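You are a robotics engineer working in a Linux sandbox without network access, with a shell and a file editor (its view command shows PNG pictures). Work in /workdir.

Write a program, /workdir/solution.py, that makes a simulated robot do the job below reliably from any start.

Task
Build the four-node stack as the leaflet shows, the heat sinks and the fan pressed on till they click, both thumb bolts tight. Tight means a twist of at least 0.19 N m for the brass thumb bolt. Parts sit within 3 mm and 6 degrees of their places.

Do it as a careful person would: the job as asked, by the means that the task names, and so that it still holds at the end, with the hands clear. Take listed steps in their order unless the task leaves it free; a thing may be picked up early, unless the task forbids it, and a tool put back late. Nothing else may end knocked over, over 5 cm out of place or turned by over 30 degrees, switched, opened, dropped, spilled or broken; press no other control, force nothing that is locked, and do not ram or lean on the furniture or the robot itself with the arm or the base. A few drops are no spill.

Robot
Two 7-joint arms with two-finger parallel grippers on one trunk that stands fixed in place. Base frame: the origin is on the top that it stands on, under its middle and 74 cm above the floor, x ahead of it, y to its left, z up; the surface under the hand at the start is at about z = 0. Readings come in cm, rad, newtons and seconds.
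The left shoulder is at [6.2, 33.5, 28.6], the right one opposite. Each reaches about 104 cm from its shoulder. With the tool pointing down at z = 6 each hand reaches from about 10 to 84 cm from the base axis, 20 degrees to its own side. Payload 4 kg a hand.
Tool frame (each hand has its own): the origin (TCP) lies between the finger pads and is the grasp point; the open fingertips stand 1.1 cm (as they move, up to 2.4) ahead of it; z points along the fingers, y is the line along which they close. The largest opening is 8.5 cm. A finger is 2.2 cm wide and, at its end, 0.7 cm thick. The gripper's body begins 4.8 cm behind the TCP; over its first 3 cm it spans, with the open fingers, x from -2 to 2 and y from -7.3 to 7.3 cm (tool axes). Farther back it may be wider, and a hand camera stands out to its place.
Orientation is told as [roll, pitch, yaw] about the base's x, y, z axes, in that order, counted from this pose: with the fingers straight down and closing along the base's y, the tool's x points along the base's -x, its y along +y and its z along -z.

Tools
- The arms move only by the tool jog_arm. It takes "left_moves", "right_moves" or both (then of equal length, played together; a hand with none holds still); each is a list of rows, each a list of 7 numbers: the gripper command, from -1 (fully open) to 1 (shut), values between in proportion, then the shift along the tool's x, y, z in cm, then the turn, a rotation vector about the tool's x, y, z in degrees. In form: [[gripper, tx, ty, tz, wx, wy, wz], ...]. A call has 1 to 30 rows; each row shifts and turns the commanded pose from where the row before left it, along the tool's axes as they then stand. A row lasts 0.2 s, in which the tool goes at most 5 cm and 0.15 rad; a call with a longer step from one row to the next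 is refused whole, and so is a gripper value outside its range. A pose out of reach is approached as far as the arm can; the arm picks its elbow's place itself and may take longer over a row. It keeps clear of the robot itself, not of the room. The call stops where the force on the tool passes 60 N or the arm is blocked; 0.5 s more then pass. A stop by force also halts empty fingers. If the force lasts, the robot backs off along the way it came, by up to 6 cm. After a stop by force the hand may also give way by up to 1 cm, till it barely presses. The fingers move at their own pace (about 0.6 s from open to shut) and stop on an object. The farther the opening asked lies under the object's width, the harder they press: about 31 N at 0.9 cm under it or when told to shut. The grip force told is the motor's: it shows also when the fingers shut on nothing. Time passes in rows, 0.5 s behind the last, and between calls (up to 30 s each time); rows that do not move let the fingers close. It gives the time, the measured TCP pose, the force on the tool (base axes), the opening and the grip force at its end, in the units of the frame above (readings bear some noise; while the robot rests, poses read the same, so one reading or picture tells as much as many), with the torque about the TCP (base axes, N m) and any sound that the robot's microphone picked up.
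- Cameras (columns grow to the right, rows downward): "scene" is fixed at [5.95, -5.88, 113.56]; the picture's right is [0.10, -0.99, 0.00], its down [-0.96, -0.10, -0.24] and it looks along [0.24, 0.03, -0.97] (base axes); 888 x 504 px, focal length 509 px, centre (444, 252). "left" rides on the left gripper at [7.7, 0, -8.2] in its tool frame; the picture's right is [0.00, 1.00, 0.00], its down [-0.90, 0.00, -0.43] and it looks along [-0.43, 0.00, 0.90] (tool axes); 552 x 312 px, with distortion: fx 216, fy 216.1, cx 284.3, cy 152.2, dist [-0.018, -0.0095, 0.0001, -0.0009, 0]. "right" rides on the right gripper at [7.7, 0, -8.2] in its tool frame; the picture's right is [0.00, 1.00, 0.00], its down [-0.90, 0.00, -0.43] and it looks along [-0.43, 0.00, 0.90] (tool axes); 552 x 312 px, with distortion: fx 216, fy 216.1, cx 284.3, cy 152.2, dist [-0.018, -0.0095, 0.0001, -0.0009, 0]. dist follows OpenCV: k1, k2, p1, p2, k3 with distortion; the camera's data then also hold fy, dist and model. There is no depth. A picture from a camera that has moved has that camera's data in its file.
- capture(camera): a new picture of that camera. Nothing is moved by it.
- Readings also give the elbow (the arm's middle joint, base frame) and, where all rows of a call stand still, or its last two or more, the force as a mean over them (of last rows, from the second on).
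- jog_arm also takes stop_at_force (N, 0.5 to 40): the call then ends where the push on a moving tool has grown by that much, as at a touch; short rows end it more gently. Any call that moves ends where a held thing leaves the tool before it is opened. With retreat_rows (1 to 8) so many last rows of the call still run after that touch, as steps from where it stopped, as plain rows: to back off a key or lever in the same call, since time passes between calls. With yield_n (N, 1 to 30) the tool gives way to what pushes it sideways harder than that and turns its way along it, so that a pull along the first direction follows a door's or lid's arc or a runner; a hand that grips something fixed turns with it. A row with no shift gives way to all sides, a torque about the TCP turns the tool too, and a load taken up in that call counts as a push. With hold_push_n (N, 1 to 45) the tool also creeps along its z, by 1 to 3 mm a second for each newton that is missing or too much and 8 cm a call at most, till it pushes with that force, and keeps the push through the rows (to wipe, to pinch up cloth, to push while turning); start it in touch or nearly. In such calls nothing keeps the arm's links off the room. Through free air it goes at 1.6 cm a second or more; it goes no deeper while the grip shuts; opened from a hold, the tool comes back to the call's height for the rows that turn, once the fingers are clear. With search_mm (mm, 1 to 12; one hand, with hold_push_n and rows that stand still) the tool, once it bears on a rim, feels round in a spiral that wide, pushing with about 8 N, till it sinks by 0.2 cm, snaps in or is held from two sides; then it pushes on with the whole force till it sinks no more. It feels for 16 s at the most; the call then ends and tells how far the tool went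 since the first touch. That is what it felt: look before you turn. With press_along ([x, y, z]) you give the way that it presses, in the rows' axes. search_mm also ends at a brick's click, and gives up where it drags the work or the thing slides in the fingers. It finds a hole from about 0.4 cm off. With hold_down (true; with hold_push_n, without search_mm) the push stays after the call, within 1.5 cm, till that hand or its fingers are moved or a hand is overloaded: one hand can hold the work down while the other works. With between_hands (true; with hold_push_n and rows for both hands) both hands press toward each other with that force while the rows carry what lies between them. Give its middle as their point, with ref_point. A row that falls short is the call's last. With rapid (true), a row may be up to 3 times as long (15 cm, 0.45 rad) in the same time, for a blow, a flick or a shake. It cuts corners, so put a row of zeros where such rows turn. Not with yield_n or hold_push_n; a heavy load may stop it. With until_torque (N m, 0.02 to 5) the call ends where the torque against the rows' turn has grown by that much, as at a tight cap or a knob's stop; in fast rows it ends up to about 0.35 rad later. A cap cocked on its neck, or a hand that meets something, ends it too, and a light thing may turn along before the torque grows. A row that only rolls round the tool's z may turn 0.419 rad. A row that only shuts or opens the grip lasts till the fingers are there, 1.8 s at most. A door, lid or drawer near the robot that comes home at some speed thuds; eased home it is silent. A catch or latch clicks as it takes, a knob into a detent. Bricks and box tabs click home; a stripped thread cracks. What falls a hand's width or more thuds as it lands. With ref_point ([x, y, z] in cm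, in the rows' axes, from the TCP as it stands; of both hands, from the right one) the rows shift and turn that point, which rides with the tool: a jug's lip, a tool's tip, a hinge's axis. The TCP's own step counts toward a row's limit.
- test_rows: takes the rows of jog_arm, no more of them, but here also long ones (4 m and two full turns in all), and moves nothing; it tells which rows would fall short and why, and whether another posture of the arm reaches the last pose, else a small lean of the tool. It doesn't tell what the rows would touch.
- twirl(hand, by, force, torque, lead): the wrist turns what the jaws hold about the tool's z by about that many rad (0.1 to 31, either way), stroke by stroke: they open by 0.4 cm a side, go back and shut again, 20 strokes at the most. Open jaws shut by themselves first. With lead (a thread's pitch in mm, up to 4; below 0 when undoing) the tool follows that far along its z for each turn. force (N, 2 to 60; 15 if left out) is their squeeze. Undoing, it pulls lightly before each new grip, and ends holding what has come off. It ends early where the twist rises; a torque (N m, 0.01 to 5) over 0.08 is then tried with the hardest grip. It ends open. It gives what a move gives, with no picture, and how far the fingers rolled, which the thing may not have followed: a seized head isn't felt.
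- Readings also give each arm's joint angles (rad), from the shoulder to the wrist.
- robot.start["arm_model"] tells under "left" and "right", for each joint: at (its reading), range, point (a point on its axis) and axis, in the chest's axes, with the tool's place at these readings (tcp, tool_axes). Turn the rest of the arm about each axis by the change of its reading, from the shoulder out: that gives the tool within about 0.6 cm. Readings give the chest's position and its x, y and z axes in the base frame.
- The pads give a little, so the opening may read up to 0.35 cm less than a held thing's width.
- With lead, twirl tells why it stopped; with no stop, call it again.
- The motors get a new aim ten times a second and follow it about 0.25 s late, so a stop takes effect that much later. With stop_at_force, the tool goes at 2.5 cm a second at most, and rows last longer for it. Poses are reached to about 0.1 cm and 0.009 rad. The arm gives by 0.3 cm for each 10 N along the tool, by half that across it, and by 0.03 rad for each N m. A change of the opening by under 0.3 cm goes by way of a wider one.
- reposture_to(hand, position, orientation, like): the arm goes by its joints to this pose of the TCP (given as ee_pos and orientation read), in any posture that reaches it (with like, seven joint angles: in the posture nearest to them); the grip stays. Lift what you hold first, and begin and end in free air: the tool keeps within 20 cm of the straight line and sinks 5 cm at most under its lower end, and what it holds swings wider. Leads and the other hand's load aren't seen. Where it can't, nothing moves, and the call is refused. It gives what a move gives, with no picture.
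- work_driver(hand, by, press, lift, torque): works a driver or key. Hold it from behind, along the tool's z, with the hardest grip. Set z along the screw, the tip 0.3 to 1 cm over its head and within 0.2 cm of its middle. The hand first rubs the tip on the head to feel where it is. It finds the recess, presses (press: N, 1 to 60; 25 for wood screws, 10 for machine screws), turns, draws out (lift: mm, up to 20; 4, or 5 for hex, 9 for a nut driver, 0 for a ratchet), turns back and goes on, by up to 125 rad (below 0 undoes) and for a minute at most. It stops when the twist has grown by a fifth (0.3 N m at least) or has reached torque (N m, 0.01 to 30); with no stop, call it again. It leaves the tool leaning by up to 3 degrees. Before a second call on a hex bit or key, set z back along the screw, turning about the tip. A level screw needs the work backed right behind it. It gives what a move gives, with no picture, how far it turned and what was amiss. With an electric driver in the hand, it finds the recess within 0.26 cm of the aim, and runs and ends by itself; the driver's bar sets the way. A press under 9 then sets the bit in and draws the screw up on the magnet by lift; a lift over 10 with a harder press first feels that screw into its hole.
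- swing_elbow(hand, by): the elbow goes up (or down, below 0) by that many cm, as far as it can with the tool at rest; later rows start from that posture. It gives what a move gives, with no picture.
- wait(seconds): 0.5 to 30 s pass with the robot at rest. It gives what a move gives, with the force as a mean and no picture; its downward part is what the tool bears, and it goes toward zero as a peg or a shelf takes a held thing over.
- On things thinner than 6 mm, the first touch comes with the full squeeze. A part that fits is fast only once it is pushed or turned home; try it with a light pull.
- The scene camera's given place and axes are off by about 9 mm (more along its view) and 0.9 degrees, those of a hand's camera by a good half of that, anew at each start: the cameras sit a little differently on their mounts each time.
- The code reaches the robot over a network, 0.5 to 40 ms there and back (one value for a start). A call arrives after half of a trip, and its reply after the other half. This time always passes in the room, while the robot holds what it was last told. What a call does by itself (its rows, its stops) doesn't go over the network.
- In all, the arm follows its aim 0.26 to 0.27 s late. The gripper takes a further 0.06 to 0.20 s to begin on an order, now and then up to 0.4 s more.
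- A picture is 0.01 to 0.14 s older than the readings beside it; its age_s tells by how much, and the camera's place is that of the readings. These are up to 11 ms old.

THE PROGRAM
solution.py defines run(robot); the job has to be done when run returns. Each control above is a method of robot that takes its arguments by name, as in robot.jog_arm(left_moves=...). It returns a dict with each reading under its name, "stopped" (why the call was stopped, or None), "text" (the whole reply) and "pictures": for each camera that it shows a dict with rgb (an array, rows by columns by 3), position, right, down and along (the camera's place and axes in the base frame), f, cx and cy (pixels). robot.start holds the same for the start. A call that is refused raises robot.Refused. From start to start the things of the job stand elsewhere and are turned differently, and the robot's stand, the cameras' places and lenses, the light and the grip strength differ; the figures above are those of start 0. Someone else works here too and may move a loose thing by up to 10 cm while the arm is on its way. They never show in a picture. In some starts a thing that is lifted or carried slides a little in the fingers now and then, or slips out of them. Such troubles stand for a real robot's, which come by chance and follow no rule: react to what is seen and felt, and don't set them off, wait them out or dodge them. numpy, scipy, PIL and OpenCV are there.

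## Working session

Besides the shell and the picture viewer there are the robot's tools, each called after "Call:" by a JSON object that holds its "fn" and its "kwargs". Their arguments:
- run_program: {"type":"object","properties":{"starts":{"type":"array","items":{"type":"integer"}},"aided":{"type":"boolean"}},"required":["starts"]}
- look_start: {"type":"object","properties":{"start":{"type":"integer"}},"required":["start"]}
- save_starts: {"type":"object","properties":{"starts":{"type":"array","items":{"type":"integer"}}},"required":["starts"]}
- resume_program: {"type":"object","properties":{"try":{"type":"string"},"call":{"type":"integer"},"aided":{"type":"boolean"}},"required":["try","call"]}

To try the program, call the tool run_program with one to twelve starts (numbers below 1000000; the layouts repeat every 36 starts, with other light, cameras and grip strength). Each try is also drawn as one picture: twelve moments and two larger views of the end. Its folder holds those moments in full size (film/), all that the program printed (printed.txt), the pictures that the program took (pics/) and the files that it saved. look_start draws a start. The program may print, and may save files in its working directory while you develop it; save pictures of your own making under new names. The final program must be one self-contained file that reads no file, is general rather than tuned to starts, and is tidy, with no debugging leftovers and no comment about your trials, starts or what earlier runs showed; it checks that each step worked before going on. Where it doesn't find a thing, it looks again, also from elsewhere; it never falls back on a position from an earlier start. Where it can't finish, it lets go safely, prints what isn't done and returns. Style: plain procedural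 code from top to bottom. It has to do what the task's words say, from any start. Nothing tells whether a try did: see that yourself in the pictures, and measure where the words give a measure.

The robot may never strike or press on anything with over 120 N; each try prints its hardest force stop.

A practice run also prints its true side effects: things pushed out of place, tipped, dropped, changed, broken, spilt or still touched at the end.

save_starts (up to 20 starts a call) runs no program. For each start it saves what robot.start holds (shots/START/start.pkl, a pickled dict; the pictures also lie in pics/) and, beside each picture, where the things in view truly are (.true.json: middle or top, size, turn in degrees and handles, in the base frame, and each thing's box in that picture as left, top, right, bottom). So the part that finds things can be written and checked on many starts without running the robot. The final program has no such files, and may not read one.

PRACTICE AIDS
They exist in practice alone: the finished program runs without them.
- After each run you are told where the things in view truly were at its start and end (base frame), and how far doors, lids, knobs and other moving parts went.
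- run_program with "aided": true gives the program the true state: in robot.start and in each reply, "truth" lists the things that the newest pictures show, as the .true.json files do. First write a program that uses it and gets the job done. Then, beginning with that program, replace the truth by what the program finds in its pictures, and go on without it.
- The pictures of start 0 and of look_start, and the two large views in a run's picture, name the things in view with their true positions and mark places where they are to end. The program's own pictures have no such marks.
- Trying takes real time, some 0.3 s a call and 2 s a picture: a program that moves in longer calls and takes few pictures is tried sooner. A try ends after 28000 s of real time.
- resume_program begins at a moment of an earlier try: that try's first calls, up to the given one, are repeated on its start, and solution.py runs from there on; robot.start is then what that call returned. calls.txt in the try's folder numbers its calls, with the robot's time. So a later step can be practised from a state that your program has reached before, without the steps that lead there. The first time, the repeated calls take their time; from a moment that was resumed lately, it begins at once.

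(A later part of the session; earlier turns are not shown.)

```bash
cd /workdir && cat src/55_search.py | grep -v '#DEV$'
```

```text
# ---------------------------------------------------------------- keeping track of the things

def yaws_of(kind, period=None):
    """Turns about the upright axis that move a thing's corners by half a cm each."""
    step = np.degrees(0.5 / np.hypot(*MODELS[kind]["hull"][0, 12:14]))
    return spaced(0, period or MODELS[kind]["period"], min(step, 15))


def footprints(field, things, margin):
    """Which cells of the evidence lie under these things."""
    mask = np.zeros(field["maps"].shape[2:], np.uint8)
    signs = np.array(np.meshgrid([-1, 1], [-1, 1], [-1, 1])).reshape(3, 8).T
    for solid in thing_solids(things):
        corners = solid[:3] + (signs * (solid[12:15] + margin)) @ axes_of(solid).T
        cells = np.round((corners - field["low"]) / CELL)[:, [1, 0]].astype(np.int32)
        cv2.fillConvexPoly(mask, cv2.convexHull(cells), 1)
    return mask > 0


def tilted_proposals(kind, views, spot, rest, yaws, screens):
    """Poses near a spot and up to 1.6 cm above it in which a thing leans on others."""
    rests = [shift(0, 0, spot[2]) @ laid(kind, turn(2, way) @ turn(0, tilt) @ turn(2, -way) @ rest)
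             for tilt, ways in ((0, 1), (13, 8), (27, 12)) for way in np.arange(ways) * 360 / ways]
    reach = np.linalg.norm(MODELS[kind]["hull"][0, 12:15]) + 2.4
    height = max(0.65 * reach, np.ptp(heights_of(kind, rest)) + 1)
    near = evidence(nearest_views(views, spot, 8), spot - [reach, reach, 0], spot + [reach, reach, height])
    return proposals(kind, near, rests, yaws, 6, screens, rises=5)


def board_proposals(views, field, screens, others):
    """Boards often lean on other things, so each green patch is searched over tilts and heights as well."""
    green = field["maps"][BEARINGS + PAINTS.index("green"), :7].mean(axis=0)
    green[footprints(field, [thing for thing in others if thing["kind"] in ("green deck", "board")], 0.5)] = 0
    green = cv2.GaussianBlur(green, (0, 0), 7, borderType=cv2.BORDER_CONSTANT)
    peaks = np.argwhere((green == cv2.dilate(green, np.ones((25, 25)))) & (green > 15))
    spots = [field["low"] + CELL * [*cell, 0] for cell in peaks[np.argsort(-green[tuple(peaks.T)])[:6]]]
    return sum((tilted_proposals("board", views, spot, np.eye(4), range(0, 360, 10), screens) for spot in spots), [])


def ranked(kind, tries, views, screens):
    """Fits each trial pose within its spread; gives scores and poses, the best first. What hardly shows counts less."""
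    found = []
    for pose, spread in tries:
        showing = nearest_views(views, middle(kind, pose), 6)
        pose, score = fit(kind, pose, showing, screens, spread, rounds=(30, 10, 1))
        shares = sorted(exposure(kind, pose, view, screens) for view in showing)
        if spread is LOOSE:
            score *= 0.85 if kind in SMALL_PARTS else 0.95
        found.append((score * min(sum(shares[-3:]) / 1.7, len(shares) / 3, 1), pose))
    return sorted(found, key=lambda entry: -entry[0])


def rests_of(kind, steep):
    """The turns in which a fallen thing lies low or, if `steep`, stands on an edge or leans on something."""
    lying = {"drive": [(0, 0), (0, 50), (0, -50), (0, 90)], "heat sink": [(0, 0), (0, 90), (1, 90)],
             "fan": [(0, 0), (0, 90), (0, 180)], "bolt": [(0, 86)], "board": [(0, 0), (1, 191)]}
    leaning = {"drive": [turn(1, 55) @ turn(0, 90)], "heat sink": [], "fan": [], "bolt": [turn(0, 25), turn(0, 50)]}
    if steep:
        return leaning.get(kind, [turn(axis, tilt) for axis in (0, 1) for tilt in (-90, -55, 55, 90)])
    return [turn(*side) for side in lying.get(kind, [(0, 0), (0, 180)])]


def fallen_tries(kind, views, low, high, screens, steep=False):
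    """Trial poses, each with its spread, for a thing that lies any way up with its lowest point within a box."""
    field, tries = evidence(views, low, np.add(high, [0, 0, 10.8 if steep else 3.6])), []
    for rest in (shift(0, 0, low[2]) @ laid(kind, rotation) for rotation in rests_of(kind, steep)):
        yaws = yaws_of(kind, 180 if kind in SMALL_PARTS and not steep else 360)
        tries += [(pose, RESTING) for pose in proposals(kind, field, [rest], yaws, 4, screens)]
        for pose in proposals(kind, field, [rest], yaws, 3, screens, rises=int((high[2] - low[2]) / CELL[2]) + 1):
            spot = np.r_[middle(kind, pose)[:2], max(heights_of(kind, pose)[0] - 1.2, 0)]
            leaning = tilted_proposals(kind, views, spot, pose_of([0, 0, 0], pose[:3, :3]), range(-15, 20, 5), screens)
            tries += [(one, LOOSE) for one in [pose] + leaning]
    return tries


def findings(kind, views, field):
    """Scores and poses at which things of a kind may lie within the evidence, the best first."""
    others = standing()
    screens, flat = thing_solids(others, "solids"), [np.eye(4)]
    if kind == "bolt":
        without_holes = thing_solids(standing(*of_kind("holder")), "solids")
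        poses = proposals(kind, field, [shift(0, 0, HOLDER_FLOOR)], [0], 10, without_holes)
        tries = [(pose, np.array([0.3, 0.3, 0.1, 0.01, 0.01, 1e-5])) for pose in poses]
    elif kind == "holder":
        feet = [thing["pose"][:3, 3] * [1, 1, 0] for thing in others if thing["kind"] == "bolt"]
        tries = [(shift(*(a + b) / 2) @ turn(2, np.degrees(np.arctan2(*(b - a)[1::-1]))), RESTING)
                 for a, b in zip(feet, feet[1:])]
    elif kind == "board":
        poses = board_proposals(views, field, screens, others)
        tries = [(pose, LOOSE) for pose in poses] + [(pose, RESTING) for pose in poses if pose[2, 3] < 0.1]
    else:
        count = {"drive": 45, "heat sink": 16}.get(kind, 5)
        poses = proposals(kind, field, flat, yaws_of(kind), count, screens)
        if kind in ("base", "roof"):
            poses += [pose @ turn(2, yaw) for pose in poses for yaw in (90, 180, 270)]
        if kind == "drive":
            poses += [pose @ shift(0, y, 0) for pose in poses for y in (-0.9, 0.9)]
            poses += proposals(kind, field, [laid(kind, turn(0, 90))], yaws_of(kind), 6, screens)
            poses += [rack["pose"] @ shift(0, y, 0.5) for rack in of_kind("rack") for y in RACK_SLOTS]
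        tries = [(pose, RESTING) for pose in poses]
    return ranked(kind, tries, views, screens)


def sure_score(kind):
    """From this score on, a fit is taken for the thing itself and not for something that resembles it."""
    return {"fan": 0.3, "heat sink": 0.27, "board": 0.17, "bolt": 0.17}.get(kind, 0.21)


def has_room(kind, pose):
    """Whether a thing could lie in this pose beside all those that are known."""
    known = of_kind(kind)
    if any(distance(pose, one["pose"]) < 1 for one in known) or overlaps(kind, pose, thing_solids(known), 0.3):
        return False
    if kind in ORDER and pose[1, 3] > STATE["side wall"] + 92:
        return False
    if kind in SMALL_PARTS and STACK:   # the stack's dark gaps look like heat sinks, and its rims like drives
        x, y, z = apply(inverse(STACK[0]["pose"]), middle(kind, pose))
        beyond, along = max(abs(x) - 7, abs(y) - 6.4), abs(pose[:3, 0] @ STACK[0]["pose"][:3, :2]).max() > 0.998
        if z < top_plate()["pose"][2, 3] and (along and beyond < 0.8 if kind == "drive" else beyond < 0.3):
            return False
    if kind == "holder" or (kind == "bolt" and pose[2, 2] > 0.9):
        return True
    depth = {"drive": 0.2, "heat sink": 0.35, "board": 0.35, "bolt": 0.4}.get(kind, 0.68)
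    return not overlaps(kind, pose, thing_solids(standing(), "solids"), depth)


def accept(kind, number, found, trusted=True):
    """Adds the best findings of a kind to the known things, until there are `number` of them."""
    for score, pose in sorted(found, key=lambda entry: -entry[0]):
        if len(of_kind(kind)) < number and score > max(sure_score(kind) - 0.12, 0.09) and has_room(kind, pose):
            THINGS.append({"kind": kind, "pose": pose, "seated": False, "sure": trusted and score > sure_score(kind),
                           "tumbled": not trusted or pose[2, 2] < 0.8, "score": score})


def discover(kind, number, views, field):
    accept(kind, number, findings(kind, views, field))


def mark_clutter(field):
    """Whatever is coloured and not a known thing belongs to another job and is kept clear of."""
    kinds = [BEARINGS + PAINTS.index(paint) for paint in ("blue", "green", "red", "wood", "brass")]
    odd = (field["maps"][kinds, 2].sum(axis=0) > 170) & ~footprints(field, THINGS, 1.0)
    rows, columns = np.array(odd.shape) // 12
    share = odd[:rows * 12, :columns * 12].reshape(rows, 12, columns, 12).mean(axis=(1, 3))
    for i, j in np.argwhere(share > 0.2):
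        x, y, _ = field["low"] + CELL * [12 * i + 5.5, 12 * j + 5.5, 0]
        if STATE["side wall"] + 65 < y < STATE["side wall"] + 100 and 5 < x < STATE["back wall"] - 20:
            THINGS.append({"kind": "clutter", "pose": shift(x, y, 0), "seated": False})


def paper_signs(views, plane, along):
    """For each place along a sloping plane: how clearly white paper begins there, ends there, and is printed on."""
    points = apply(plane, np.stack(np.meshgrid(0, along, np.arange(1, 22, 0.4), indexing="ij"), axis=-1)[0])
    sums, weights = 0, 25
    for view in views:
        pixels = project(view, points)
        white = np.log(sample(view["rgb"].min(axis=2), pixels) + 10.0)
        seen = cv2.erode(sample(open_pixels(view), pixels, cv2.INTER_NEAREST), np.ones((21, 1)), borderValue=0)
        around = cv2.dilate(white, np.ones((15, 1)))
        signs = [np.roll(white, -2 * way, axis=0) - np.roll(around, 9 * way, axis=0) for way in (1, -1)]
        sums = sums + (seen * np.clip(signs + [around - white], -0.1, 0.25)).sum(axis=2)
        weights = weights + seen.sum(axis=1)
    return sums / weights


def find_leaflets(views):
    """Two leaflets lean side by side in front of the back wall: finds them by their print and their white margins."""
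    along, half = STATE["side wall"] + np.arange(0, 140, 0.25), int(MODELS["leaflet"]["hull"][0, 13] / 0.25)
    planes = [shift(STATE["back wall"] - away, 0, 0.55) for away in np.arange(16, 25, 0.5)]
    begins, ends, printed = np.stack([paper_signs(views, plane @ turn(1, 30), along) for plane in planes], axis=1)
    merits = begins[:, :-2 * half] + cv2.dilate(ends, np.ones((9, 1)))[:, 2 * half:]
    merits += 3 * cv2.blur(printed, (2 * half, 1))[:, half:-half]
    for _ in range(2):
        i, j = np.unravel_index(merits.argmax(), merits.shape)
        merits[:, max(j - 2 * half, 0):j + 2 * half] = -1
        tries = [(planes[i] @ shift(0, along[j], 0) @ turn(2, yaw) @ shift(0, 0.25 * half, 0) @ turn(1, 30),
                  np.array([0.3, 0.1, 0.1, 1e-5, 0.01, 0.01])) for yaw in range(-4, 5)]
        pose = ranked("leaflet", tries, views, thing_solids([]))[0][1]
        THINGS.append({"kind": "leaflet", "pose": pose, "seated": False})
    for view in views:
        del view["open"]


def bench_evidence(views, height=2.8):
    return evidence(views, [-4, STATE["side wall"], 0], [STATE["back wall"], STATE["side wall"] + 100, height])


def take_stock(views):
    """Finds the leaflets, the fixtures and all parts in the pictures of a survey."""
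    back, side = STATE["back wall"], STATE["side wall"]
    find_leaflets(views)
    field = bench_evidence(views, 4.4)
    for kind in (*DECKS, "roof", "fan", "base"):
        discover(kind, 1, views, field)
    calibrate_by_parts([thing for thing in THINGS if thing["kind"] != "leaflet"], views)
    for kind, number in (("mat", 1), ("rack", 1), ("board", 4)):
        discover(kind, number, views, field)
    mark_clutter(field)
    discover("bolt", 2, views, evidence(views, [20, side, 13.8], [back, side + 40, 15.0]))
    field["maps"] = field["maps"][..., :int(78 / CELL[1])]
    for kind, number in (("holder", 1), ("heat sink", 4), ("drive", 4)):
        field["maps"][:, :, footprints(field, THINGS, 0.3)] = 0
        discover(kind, number, views, field)


def first_survey():
    """Surveys the bench from high up and well away from its back, where tall things may stand."""
    views = [make_view(hand, STATE["robot"].start["pictures"][hand]) for hand in HANDS]
    find_walls(views)
    side, STATE["back wall"] = STATE["side wall"], 68
    MODELS["unseen"] = {"hull": solids_of([[44, side, 0, 80, side + 130, 16], [57, side + 19, 0, 80, side + 130, 27]])}
    THINGS.append({"kind": "unseen", "pose": np.eye(4)})
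    views += survey(bench_spots())
    THINGS.clear()
    for hand in HANDS:
        calibrate_by_features(hand, views)
    find_walls(views)
    take_stock(views)


def look_around(point, count, ranges=(24, 30, 37), unlike=(), facing=(0, 0, 1)):
    """Pictures of a point from several sides, by the arm that is at work if it stands well to it."""
    reaches = np.array([np.linalg.norm(point[:2] - ARMS[hand]["points"][0, :2]) for hand in HANDS])
    awkwardness = abs(reaches - np.clip(reaches, 16, 62)) + [3 * parked(hand) for hand in HANDS]
    views = []
    for _ in range(count):
        views += filter(None, [look_at(HANDS[awkwardness.argmin()], point, ranges, [*unlike, *views], 0.5, facing)])
    return views


def forget(thing):
    THINGS[:] = [one for one in THINGS if one is not thing]


def shift_thing(thing, pose):
    """Gives a thing a new pose; if it is part of the stack, the whole stack follows it."""
    change = pose @ inverse(thing["pose"])
    for one in STACK if thing["seated"] else [thing]:
        one["pose"] = change @ one["pose"]


def support_factor(kind, pose, solids):
    """1 for a pose in which a thing lies flat or is propped up by others, less for one that it can't keep."""
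    own, centre = MODELS[kind]["solids"], shift(*middle(kind, pose))
    gap, height = [clearance(placed(own, pose), under)[0] for under in (solids, bench_solids())]
    falls = RANDOM.normal([0, 0, -0.4, 0, 0, 0], [0.15, 0.15, 0, 0.12, 0.12, 0.12], (60, 6))
    lower = [centre @ nudge(fall) @ inverse(centre) @ pose for fall in falls]
    held_up = clearance(placed(own, lower), np.vstack([solids, bench_solids()]), 0.1).max() < 0
    flat = abs(pose[2, :3]).max() > (0.998 if kind in SMALL_PARTS else 0.99)
    return (height > -0.25) * (1 if held_up and (gap < 0.3 or flat) else 0.55)


def search(kind, views, spot, reach, guesses=(), steep=False):
    """Scores and poses, the best first, of a part that may lie any way up within `reach` of a spot."""
    first, last = np.array([[-4, STATE["side wall"]], [STATE["back wall"], STATE["side wall"] + 99]])
    low, high = np.clip(spot[:2] - reach, first, last - 5), np.clip(spot[:2] + reach, first + 5, last)
    bottom, top = (13.8, 15.0) if kind == "bolt" else (0, 4.4)
    field, screens = evidence(views, [*low, bottom], [*high, top]), thing_solids(standing(), "solids")
    if kind in SMALL_PARTS:
        field["maps"][:, :, footprints(field, standing(), 0.3)] = 0
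    tries = [(pose, spread) for pose in guesses for spread in (RESTING, LOOSE)]
    for way in {False, steep}:
        tries += fallen_tries(kind, views, [*low, 0], [*high, 3.6], screens, way)
    if STACK and np.linalg.norm(spot[:2] - STACK[0]["pose"][:2, 3]) < reach + 6:
        plate = top_plate()["pose"][:3, 3]
        tries += fallen_tries(kind, views, plate - [10, 10, 0], plate + [10, 10, 3.6], screens)
        if [kind] == ORDER[len(STACK) - 1:len(STACK)]:
            tries += [(seat_pose(kind), RESTING)] + [(seat_pose(kind) @ shift(0, 0, z), LOOSE) for z in (0.3, 0.6, 0.9)]
    found = findings(kind, views, field)
    found += [(score * support_factor(kind, pose, screens), pose)
              for score, pose in ranked(kind, tries, views, screens) if score > 0.05]
    return sorted((entry for entry in found if has_room(kind, entry[1])), key=lambda entry: -entry[0])


def refresh(views, spot, reach):
    """Follows the known things near a spot that the pictures show to have been shifted or turned."""
    for thing in [top_plate() for _ in STACK[:1]] + standing(*STACK, *of_kind("leaflet"), *of_kind("clutter")):
        kind, before = thing["kind"], thing["pose"]
        hull = placed(MODELS[kind]["hull"], before)[0, -1]
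        showing = nearest_views(views, hull[:3], 6)
        if len(showing) < 3 or np.linalg.norm(hull[:2] - spot[:2]) > reach:
            continue
        forget(thing)
        screens = thing_solids(standing(*STACK * thing["seated"]), "solids")
        score, pose = ranked(kind, [(before, RESTING)], showing, screens)[0]
        if score < (0.08 if kind in SMALL_PARTS else 1.3 * sure_score(kind)):
            wide, top = 10 + np.linalg.norm(hull[12:15]), hull[2] + extents(hull)[2]
            field = evidence(showing, [*hull[:2] - wide, max(top - 3.4, 0)], [*hull[:2] + wide, top + 0.3])
            poses = proposals(kind, field, [shift(*-hull[:2], 0) @ before], range(-80, 81, 4), 4, screens[:0])
            for better, moved in ranked(kind, [(one, RESTING) for one in poses], showing, screens)[:1]:
                score, pose = (better, moved) if better > 1.3 * score else (score, pose)
        THINGS.append(thing)
        needed = (0.9 if kind in SMALL_PARTS else 0.6) * sure_score(kind)
        if score > needed and not same_pose(kind, pose, before, 0.25, 3):
            shift_thing(thing, pose)


def look_under(pose):
    """Searches the place from which a thing was lifted for small parts that are still missing."""
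    missing = [kind for kind in SMALL_PARTS if sum(thing["sure"] for thing in of_kind(kind)) < ORDER.count(kind)]
    views = look_around(pose[:3, 3], 3 * bool(missing))
    for kind in missing:
        found = [entry for entry in search(kind, views, pose[:3, 3], 8) if entry[0] > 0.85 * sure_score(kind)]
        accept(kind, len(of_kind(kind)) + 2, found, trusted=False)


def fin_signs(pose, views, screens):
    """Above zero if a heat sink's top shows the stripes of its fins, below zero if it is seen to be smooth."""
    points, across, stripes = apply(pose, SINK_TOP), SINK_TOP[0, :, 1], []
    window = np.hanning(len(across)) / np.hanning(len(across)).sum()
    for view in views:
        pixels, ahead = project(view, points), (camera_pose(view)[:3, 3] - points[0, 0]) @ pose[:3, 2] > 0
        if ahead and np.linalg.norm(pixels[0, 0] - pixels[0, -1]) > 14 and in_sight(view, points[7], screens).all():
            brightness = sample(view["rgb"].astype(np.float32), pixels).mean(axis=(0, 2))
            stripes.append(abs(window * (brightness - window @ brightness) @ np.exp(2j * np.pi * across / FIN_PITCH)))
    return max(stripes, default=0.35) - 0.35


def label_signs(pose, views, screens):
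    """Above zero if the two dark gaps between the words of a drive's label lie as they do when it stands upright."""
    x, line = DRIVE_SIDE[:, 0], abs(DRIVE_SIDE[:, 2] - 1.1) < 0.25
    pattern = line * sum(side * np.exp(-((x + side * gap) / 0.13) ** 2) for gap in (-0.47, 0.83) for side in (-1, 1))
    sides = drive_sides(pose, views, screens)
    return sum(weight * (values @ pattern) for values, seen, weight in sides if seen[line].all()) / 600


def hub_signs(pose, views, screens):
    """Above zero if a fan's top shows the bright label amid its blades, below zero if it is seen to have none."""
    points = apply(pose, [[r * np.cos(a), r * np.sin(a), 2.02] for r in (0.7, 1.6) for a in spaced(0, 2 * np.pi, 0.4)])
    rings = [sample(view["rgb"], project(view, points)[None]).reshape(2, -1).mean(axis=1) + 8 for view in views
             if (camera_pose(view)[:3, 3] - points[0]) @ pose[:3, 2] > 0 and in_sight(view, points, screens).all()]
    return max((np.log(label / blades) for label, blades in rings), default=0.7) - 0.7


def right_way_up(kind, pose):
    """A heat sink, a drive or a fan has the same outline upside down: gives the pose that close pictures bear out."""
    signs = {"heat sink": fin_signs, "drive": label_signs, "fan": hub_signs}[kind]
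    normal = pose[:3, 1 if kind == "drive" else 2]
    views, screens = [], thing_solids(standing(), "solids")
    for facing in (normal, -normal):
        views += look_around(middle(kind, pose), 1, (17, 20, 24, 30), views, facing if facing[2] > -0.6 else -facing)
    closer = fit(kind, pose, views, screens, RESTING / 3, rounds=(6, 1))[0]
    flip = shift(0, 0, 2 * MODELS[kind]["hull"][0, 2]) @ turn(1, 180)
    return pose @ flip if signs(closer @ flip, views, screens) > signs(closer, views, screens) + 0.15 else pose


def spot_of(kind, pose):
    """Where to look for a thing that was let go of in this pose; for a bolt so high that the hand stays above it."""
    x, y, z = middle(kind, pose)
    floor = top_plate()["pose"][2, 3] if STACK and np.linalg.norm([x, y] - STACK[0]["pose"][:2, 3]) < 8 else 0
    return np.array([x, y, np.clip(z, 11, floor + 11) if kind == "bolt" else min(z, floor + 1.5)])


def find_again(thing):
    """Searches around a thing's last pose, then farther out, then by the best find; tells whether it was found."""
    forget(thing)
    kind, guesses, views = thing["kind"], [thing["pose"]], []
    for guess, reach, ranges, steep in ((0, 13, (24, 30, 37), False), (0, 27, (34, 40, 28), True),
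                                        (-1, 8, (20, 24, 30, 37), True)):
        spot = spot_of(kind, guesses[guess])
        views += look_around(spot, 3, ranges)
        refresh(views, spot, reach + 5)
        score, pose = (search(kind, views, spot, reach, guesses, steep) + [(0, guesses[0])])[0]
        guesses.append(pose)
        if thing["sure"] and same_pose(kind, pose, guesses[0], 0.7, 10):
            score *= 1.7
        if score > sure_score(kind) and np.linalg.norm(spot_of(kind, pose) - spot) < 11:
            break
    if score < 0.7 * sure_score(kind):
        return False
    thing["tumbled"] |= pose[2, 2] < 0.8
    thing.update(pose=right_way_up(kind, pose) if kind in BLOCKS and thing["tumbled"] else pose, sure=True, score=score)
    THINGS.append(thing)
    return True


def find_stack():
    spot = top_plate()["pose"][:3, 3]
    refresh(look_around(spot, 3), spot, 20)


def search_bench(kind):
    """Surveys the whole bench anew and, if a thing of a kind may be missing, looks closely at the best finds."""
    views, centre, tried = survey(bench_spots(5.0)), np.array([35, STATE["side wall"] + 45, 0]), []
    refresh(views, centre, 60)
    certain = [one for one in of_kind(kind)
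               if one["seated"] or not one["tumbled"] or one["score"] > 1.2 * sure_score(kind)]
    if len(certain) >= max(ORDER.count(kind), 1):
        return
    for score, pose in search(kind, views, centre, 45):
        if score > 0.07 and len(tried) < 3 and not alike(tried, pose, 5, 180).any():
            tried.append(pose)
            if find_again({"kind": kind, "pose": pose, "seated": False, "sure": False, "tumbled": True}):
                return
```

```bash
cd /workdir && cat src/50_find.py | grep -v '#DEV$'; df -h /workdir | tail -1
```

```text
# ---------------------------------------------------------------- fitting a model to pictures

RESTING = np.array([0.3, 0.3, 1e-4, 1e-5, 1e-5, 0.06])   # how far a pose may be off: flat on a support
LOOSE = np.array([0.3, 0.3, 0.3, 0.1, 0.1, 0.08])        # and tilted or raised in any way
SINK_TOP = np.array([[[x, y, 1.32] for y in np.linspace(-0.9, 0.9, 37)] for x in np.linspace(-1, 1, 15)])
DRIVE_SIDE = np.array([[x, -0.57, z] for x in np.linspace(-3.2, 3.2, 65) for z in np.linspace(0.2, 2.0, 19)])


def paint_maps(view):
    """Per pixel, how well it suits each paint up to "print", from 0 to 255."""
    if "paints" not in view:
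        smooth = cv2.GaussianBlur(view["rgb"].astype(np.float32) + 4, (0, 0), 0.8)
        hue, saturation, value = cv2.split(cv2.cvtColor(smooth, cv2.COLOR_RGB2HSV))
        maps = [np.minimum(2 - 1.5 * abs((hue - centre + 180) % 360 - 180) / tolerance,
                           0.5 + 8 * np.minimum(saturation - least, most - saturation))
                for centre, tolerance, least, most in HUES.values()]
        around = cv2.blur(cv2.dilate(cv2.medianBlur(view["rgb"].max(axis=2), 31), np.ones((41, 41))), (41, 41)) + 4.0
        busy = cv2.GaussianBlur(abs(cv2.Laplacian(value, cv2.CV_32F)), (0, 0), 1.2)
        maps += [2.2 - 4 * value / around, np.minimum(4 * value / around - 2.6, 3.5 - 8 * saturation),
                 np.minimum(4 - 10 * saturation, 8 * value / around - 1), busy / 6]
        view["paints"] = [(255 * np.clip(one, 0, 1)).astype(np.uint8) for one in maps]
    return view["paints"]


def in_sight(view, points, solids):
    """Whether the picture shows each point."""
    eye = camera_pose(view)[:3, 3]
    seen = sample(open_pixels(view), project(view, points)[None], cv2.INTER_NEAREST)[0] > 0
    size = extents(solids)
    between = ((solids[:, :3] + size > np.minimum(points.min(axis=0), eye))
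               & (solids[:, :3] - size < np.maximum(points.max(axis=0), eye))).all(axis=1)
    seen[seen] = ~hidden(points[seen], eye, solids[between])
    return seen


def exposure(kind, pose, view, screens):
    """What share of a thing's edges lies in a picture and behind none of the screens."""
    return in_sight(view, apply(pose, MODELS[kind]["edges"][:60, :3]), screens).mean()


def edge_marks(view, kind, pose, screens, reach, most):
    """Searches a picture across a model's edges, `reach` pixels to each side.

    Gives per edge point its place, the pixels it moves across the edge per cm, and the offsets
    and strengths of the clearest changes of colour there.
    """
    edges = MODELS[kind]["edges"][:most]
    points, directions = apply(pose, edges[:, :3]), edges[:, 3:6] @ pose[:3, :3].T
    sideways = np.cross(directions, unit(points - camera_pose(view)[:3, 3]))
    points += edges[:, 6:] * unit(sideways)
    seen = in_sight(view, points, np.vstack([placed(MODELS[kind]["solids"], pose)[0], screens]))
    seen &= np.linalg.norm(sideways, axis=1) > 0.25
    if not seen.any():
        return np.zeros((0, 16))
    points, directions = points[seen], directions[seen]
    pixels = project(view, points)
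    rates = (project(view, points[:, None] + 0.01 * np.eye(3)) - pixels[:, None]) / 0.01
    along = unit(np.einsum("ni,nij->nj", directions, rates))
    across = along[:, ::-1] * [1, -1]
    offsets = np.arange(-reach - 1, reach + 1.1, 0.5)
    lines = pixels[:, None] + across[:, None] * offsets[:, None]
    image = view["rgb"].astype(np.float32)
    colours = sum(sample(image, lines + side * along[:, None]) for side in (-1.2, 0, 1.2)) / 3
    slopes = np.linalg.norm(colours[:, 3:] - colours[:, :-3], axis=2)
    slopes *= sample(open_pixels(view), lines[:, 2:-1], cv2.INTER_NEAREST)
    strengths = slopes / (slopes + 8 + 0.1 * colours[:, 2:-1].mean(axis=2))
    strengths *= np.sqrt(slopes / (cv2.dilate(slopes, np.ones((1, 11))) + 1e-3))
    before, at, after = slopes[:, :-2], slopes[:, 1:-1], slopes[:, 2:]
    strengths = strengths[:, 1:-1] * ((at > before) & (at >= after))
    places = offsets[2:-3] + 0.25 + np.clip(0.25 * (after - before) / np.maximum(2 * at - before - after, 1e-3), -1, 1)
    best = np.argsort(-strengths, axis=1)[:, :5]
    return np.c_[points, np.einsum("nij,nj->ni", rates, across), np.take_along_axis(places, best, 1),
                 np.take_along_axis(strengths, best, 1)]


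def mark_rates(marks, frame):
    """How many pixels each edge point moves for a shift and a turn in the axes of a frame."""
    pulls = marks[:, 3:6] @ frame[:3, :3]
    return np.c_[pulls, np.cross(apply(inverse(frame), marks[:, :3]), pulls)]


def mark_votes(marks, moves, width):
    return marks[:, 11:] * np.exp(-0.5 * ((marks[:, 6:11] - moves[..., None]) / width) ** 2)


def settle(marks, rates, steps, spread, widths):
    """Draws each trial step toward the marks near it, and gives the one that then fits best."""
    for width in widths:
        votes = mark_votes(marks, steps @ rates.T, width)
        votes /= (votes.sum(axis=2, keepdims=True) + 0.4) * (3 * width) ** 2
        normal = (rates.T * votes.sum(axis=2)[:, None]) @ rates + np.diag(spread ** -2.0)
        steps = np.linalg.solve(normal, ((votes * marks[:, 6:11]).sum(axis=2) @ rates)[..., None])[..., 0]
    return steps[np.argmax(mark_votes(marks, steps @ rates.T, widths[-1]).max(axis=2).sum(axis=1))]


def paint_match(kind, pose, views, screens):
    """How well the model's faces have their paints in the pictures, from 0 to 1."""
    faces = MODELS[kind]["faces"][:250]
    points, paints = apply(pose, faces[:, :3]), faces[:, 3].astype(int)
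    solids = np.vstack([placed(MODELS[kind]["solids"], pose)[0], screens])
    sums, counts = np.zeros(len(PAINTS)), np.zeros(len(PAINTS))
    for view in views:
        seen, pixels = in_sight(view, points, solids), project(view, points)
        for paint in np.unique(paints[seen]):
            values = sample(paint_maps(view)[paint], pixels[None, seen & (paints == paint)]) / 255
            sums[paint] += values.sum()
            counts[paint] += values.size
    return np.mean(sums[counts > 0] / counts[counts > 0]) if counts.any() else 0.0


def drive_sides(pose, views, screens):
    """Per picture of a drive's side: its brightness cell by cell, the cells that show, and a weight."""
    sides = []
    for view in views:
        for side in twins("drive", pose):
            eye, points = apply(inverse(side), camera_pose(view)[:3, 3]) - [0, -0.55, 1.1], apply(side, DRIVE_SIDE)
            seen = in_sight(view, points, screens)
            if eye[1] < 0 and seen.mean() > 0.3:
                brightness = sample(view["rgb"].astype(np.float32), project(view, points)[None])[0].mean(axis=1)
                sides.append((np.log(brightness + 8), seen, -eye[1] / (eye @ eye) * view["focal"][0] * seen.mean()))
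    return sides


def correlation(values, pattern):
    covariance = np.mean((values - values.mean()) * (pattern - pattern.mean()))
    return covariance / np.hypot(values.std(), 0.1) / (pattern.std() + 1e-6)


def label_match(pose, views, screens):
    """How clearly a drive's sides show a dark label; its bare metal mirrors whatever colour is around."""
    bare = (abs(DRIVE_SIDE[:, 0]) > 2.2) | (abs(DRIVE_SIDE[:, 2] - 1.1) > 0.52)
    matches = [(correlation(values[seen], bare[seen]), weight)
               for values, seen, weight in drive_sides(pose, views, screens)]
    matches, weights = zip((0.55, 0.5), *matches)
    return 1.3 * np.average(matches, weights=weights)


def fit(kind, pose, views, screens, spread=RESTING, frame=None, rounds=(30, 1)):
    """Refines a pose until the model's edges lie on those of the pictures; gives it with a score from 0 to 1.

    `spread` tells how far off it may be, as a shift and a turn in the axes of `frame`.
    """
    frame = shift(*middle(kind, pose)) if frame is None else frame
    coarse, fine = (10, 900 // max(len(views), 1), (2, 1.5, 1.2, 1, 0.8, 0.8)), (4, 600, (0.9, 0.7, 0.6))
    support = 0.0
    for trials in rounds:
        reach, most, widths = coarse if trials > 1 else fine
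        marks = np.vstack([np.zeros((0, 16))] + [edge_marks(view, kind, pose, screens, reach, most) for view in views])
        if len(marks) < 15:
            return pose, 0.0
        rates = mark_rates(marks, frame)
        steps = RANDOM.normal(0, spread, (trials, 6)) * np.linspace(0, 1.4, trials)[:, None]
        step = settle(marks, rates, steps, spread, widths)
        pose = frame @ nudge(step) @ inverse(frame) @ pose
        on, before, after = mark_votes(marks, rates @ step + [[0], [-2.2], [2.2]], 0.7).max(axis=2).sum(axis=1)
        support = (on - 0.4 * (before + after)) / (len(marks) + 10)
    if kind == "drive":
        return pose, support * label_match(pose, views, screens)
    return pose, support * (0.2 + 0.8 * paint_match(kind, pose, views, screens))


def nearest_views(views, point, count=5):
    """The closest pictures that show a point."""
    showing = [view for view in views if sample(open_pixels(view), project(view, [[point]]), cv2.INTER_NEAREST)[0, 0]]
    return sorted(showing, key=lambda view: np.linalg.norm(camera_pose(view)[:3, 3] - point))[:count]


def calibrate_by_parts(things, views):
    """Refines both cameras' mounts together with the places of parts that lie flat on the bench."""
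    for widths in ((2.5, 2, 1.5, 1, 1), (1, 0.8, 0.6, 0.6)):
        marks, rates = [], []
        for i, thing in enumerate(things):
            screens = thing_solids(standing(thing), "solids")
            for view in nearest_views(views, thing["pose"][:3, 3], 12):
                marks.append(edge_marks(view, thing["kind"], thing["pose"], screens, 6, 400))
                rates.append(np.zeros((len(marks[-1]), 2 + len(things), 6)))
                rates[-1][:, HANDS.index(view["hand"])] = -mark_rates(marks[-1], camera_pose(view))
                rates[-1][:, 2 + i] = mark_rates(marks[-1], thing["pose"])
        spread = np.r_[np.tile([0.3, 0.3, 0.6, 0.01, 0.01, 0.01], 2), np.tile(RESTING, len(things))]
        steps = settle(np.vstack(marks), np.vstack(rates).reshape(-1, len(spread)), 0 * spread[None], spread, widths)
        steps = steps.reshape(-1, 6)
        for hand, step in zip(HANDS, steps):
            ARMS[hand]["mount"] = ARMS[hand]["mount"] @ nudge(step)
        for thing, step in zip(things, steps[2:]):
            thing["pose"] = thing["pose"] @ nudge(step)


# ---------------------------------------------------------------- searching the bench

CELL = np.array([0.25, 0.25, 0.4])
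BEARINGS = 8


def evidence(views, low, high):
    """Sweeps level planes through a box and averages what the pictures show at each cell.

    The maps hold, per level, the edges of each bearing followed by the paints.
    """
    xs, ys, zs = [np.arange(a, b + 0.01, step) for a, b, step in zip(low, high, CELL)]
    angles = 2 * np.pi * np.arange(BEARINGS) / BEARINGS
    sums = np.zeros((len(zs), len(xs), len(ys), 3 + PAINTS.index("print")), np.float32)
    weights = np.full((len(zs), len(xs), len(ys), 1), 0.05, np.float32)
    for view in views:
        eye = camera_pose(view)[:3, 3]
        image = cv2.GaussianBlur(np.sqrt(view["rgb"].astype(np.float32) + 10), (0, 0), 28 / max(eye[2] - low[2], 10))
        paints = np.dstack(paint_maps(view))
        for level, z in enumerate(zs):
            points = np.stack(np.meshgrid(xs, ys, z, indexing="ij"), axis=-1)[:, :, 0]
            pixels = project(view, points)
            squares = np.einsum("ijk,ijk->ij", points - eye, points - eye)
            weight = cv2.erode(sample(open_pixels(view), pixels, cv2.INTER_NEAREST), np.ones((3, 3)))
            weight = (weight * 900.0 * max(eye[2] - z, 0) / squares ** 1.5).astype(np.float32)
            plane = sample(image, pixels)
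            dx, dy = cv2.Sobel(plane, cv2.CV_32F, 0, 1), cv2.Sobel(plane, cv2.CV_32F, 1, 0)
            xx, yy, xy = [cv2.transform(term, np.ones((1, 3))) for term in (dx * dx, dy * dy, dx * dy)]
            scale = 255 * weight / (xx + yy + 5 * np.sqrt(xx + yy) + 1e-3)
            sums[level, :, :, :2] += np.dstack([(yy - xx) * scale, -2 * xy * scale])
            sums[level, :, :, 2:] += sample(paints, pixels, cv2.INTER_NEAREST) * weight[..., None]
            weights[level] += weight[..., None]
    maps = np.moveaxis(sums / weights, 3, 0)
    edges = [np.cos(angle) * maps[0] + np.sin(angle) * maps[1] for angle in angles]
    return {"low": np.array(low, float), "maps": np.array(edges + list(maps[2:]), np.int16)}


def template(kind, rest, top):
    """A resting model's level edges and faces that show from above: points, bearings, paints and weights."""
    model = MODELS[kind]
    edges, faces = model["edges"][:500], model["faces"][:300]
    points = apply(rest, np.vstack([edges[:, :3], faces[:, :3]]))
    directions, solids = edges[:, 3:6] @ rest[:3, :3].T, placed(model["solids"], rest)[0]
    points[:len(edges)] += edges[:, 6:] * np.cross(directions, [0, 0, 1])
    shown = np.mean([~hidden(points, points + [12 * np.cos(a), 12 * np.sin(a), 30], solids) for a in range(6)], axis=0)
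    shown *= points[:, 2] < top
    level = abs(directions[:, 2]) < 0.92
    chosen = np.flatnonzero(level & (shown[:len(edges)] > 0.3))[:int(4.5 * np.sqrt(len(edges)))]
    rows = [np.c_[points[chosen], np.arctan2(directions[chosen, 1], directions[chosen, 0]), 0 * chosen - 1,
                  shown[chosen] / shown[chosen].sum()]]
    paints = np.unique(faces[:, 3])
    for paint in paints:
        mine = np.flatnonzero((faces[:, 3] == paint) & (shown[len(edges):] > 0.6))[:24]
        rows += [np.r_[points[len(edges) + i], 0, paint, 0.4 / len(paints) / len(mine)] for i in mine]
    return np.vstack(rows)


def proposals(kind, field, rests, yaws, count, screens, rises=1):
    """The poses of a model that suit the evidence best, over resting poses, yaws, places and `rises` levels."""
    maps, found = field["maps"], []
    levels, rows, columns = maps.shape[1:]
    for rest in rests:
        marks = template(kind, rest, field["low"][2] + levels * CELL[2])
        margin = int(np.linalg.norm(marks[:, :2], axis=1).max(initial=0) / CELL[0]) + 2
        for yaw in yaws:
            cells = np.round((apply(turn(2, yaw), marks[:, :3]) - [0, 0, field["low"][2]]) / CELL).astype(int)
            bearings = np.round((marks[:, 3] + np.radians(yaw)) / np.pi * BEARINGS) % BEARINGS
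            channels = np.where(marks[:, 4] < 0, bearings, BEARINGS + marks[:, 4]).astype(int)
            total = np.zeros((rises, rows + 2 * margin, columns + 2 * margin), np.float32)
            for (i, j, k), channel, weight in zip(cells.tolist(), channels, marks[:, 5].astype(np.float32)):
                if 0 <= k < levels:
                    layers = weight * maps[channel, k:k + rises]
                    total[:len(layers), margin - i:margin - i + rows, margin - j:margin - j + columns] += layers
            best = total.max(axis=0)
            peaks = np.argwhere((best == cv2.dilate(best, np.ones((7, 7)))) & (best > 0.3 * best.max()))
            for i, j in peaks[np.argsort(-best[tuple(peaks.T)])[:count]]:
                place = np.array([i - margin, j - margin, total[:, i, j].argmax()]) * CELL + [*field["low"][:2], 0]
                found.append((best[i, j], shift(*place) @ turn(2, yaw) @ rest))
    poses, known = [], [middle(kind, thing["pose"]) for thing in of_kind(kind) if ORDER.count(kind) > 1]
    for _, pose in sorted(found, key=lambda entry: -entry[0]):
        if any(np.linalg.norm(middle(kind, pose) - spot) < 2 for spot in known):
            continue
        if not any(same_pose(kind, pose, kept, 1.2, 20) for kept in poses) and not overlaps(kind, pose, screens, 0.7):
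            poses.append(pose)
            if len(poses) == count:
                break
    return poses
/dev/vda        252G   13G   69G  16% /
```

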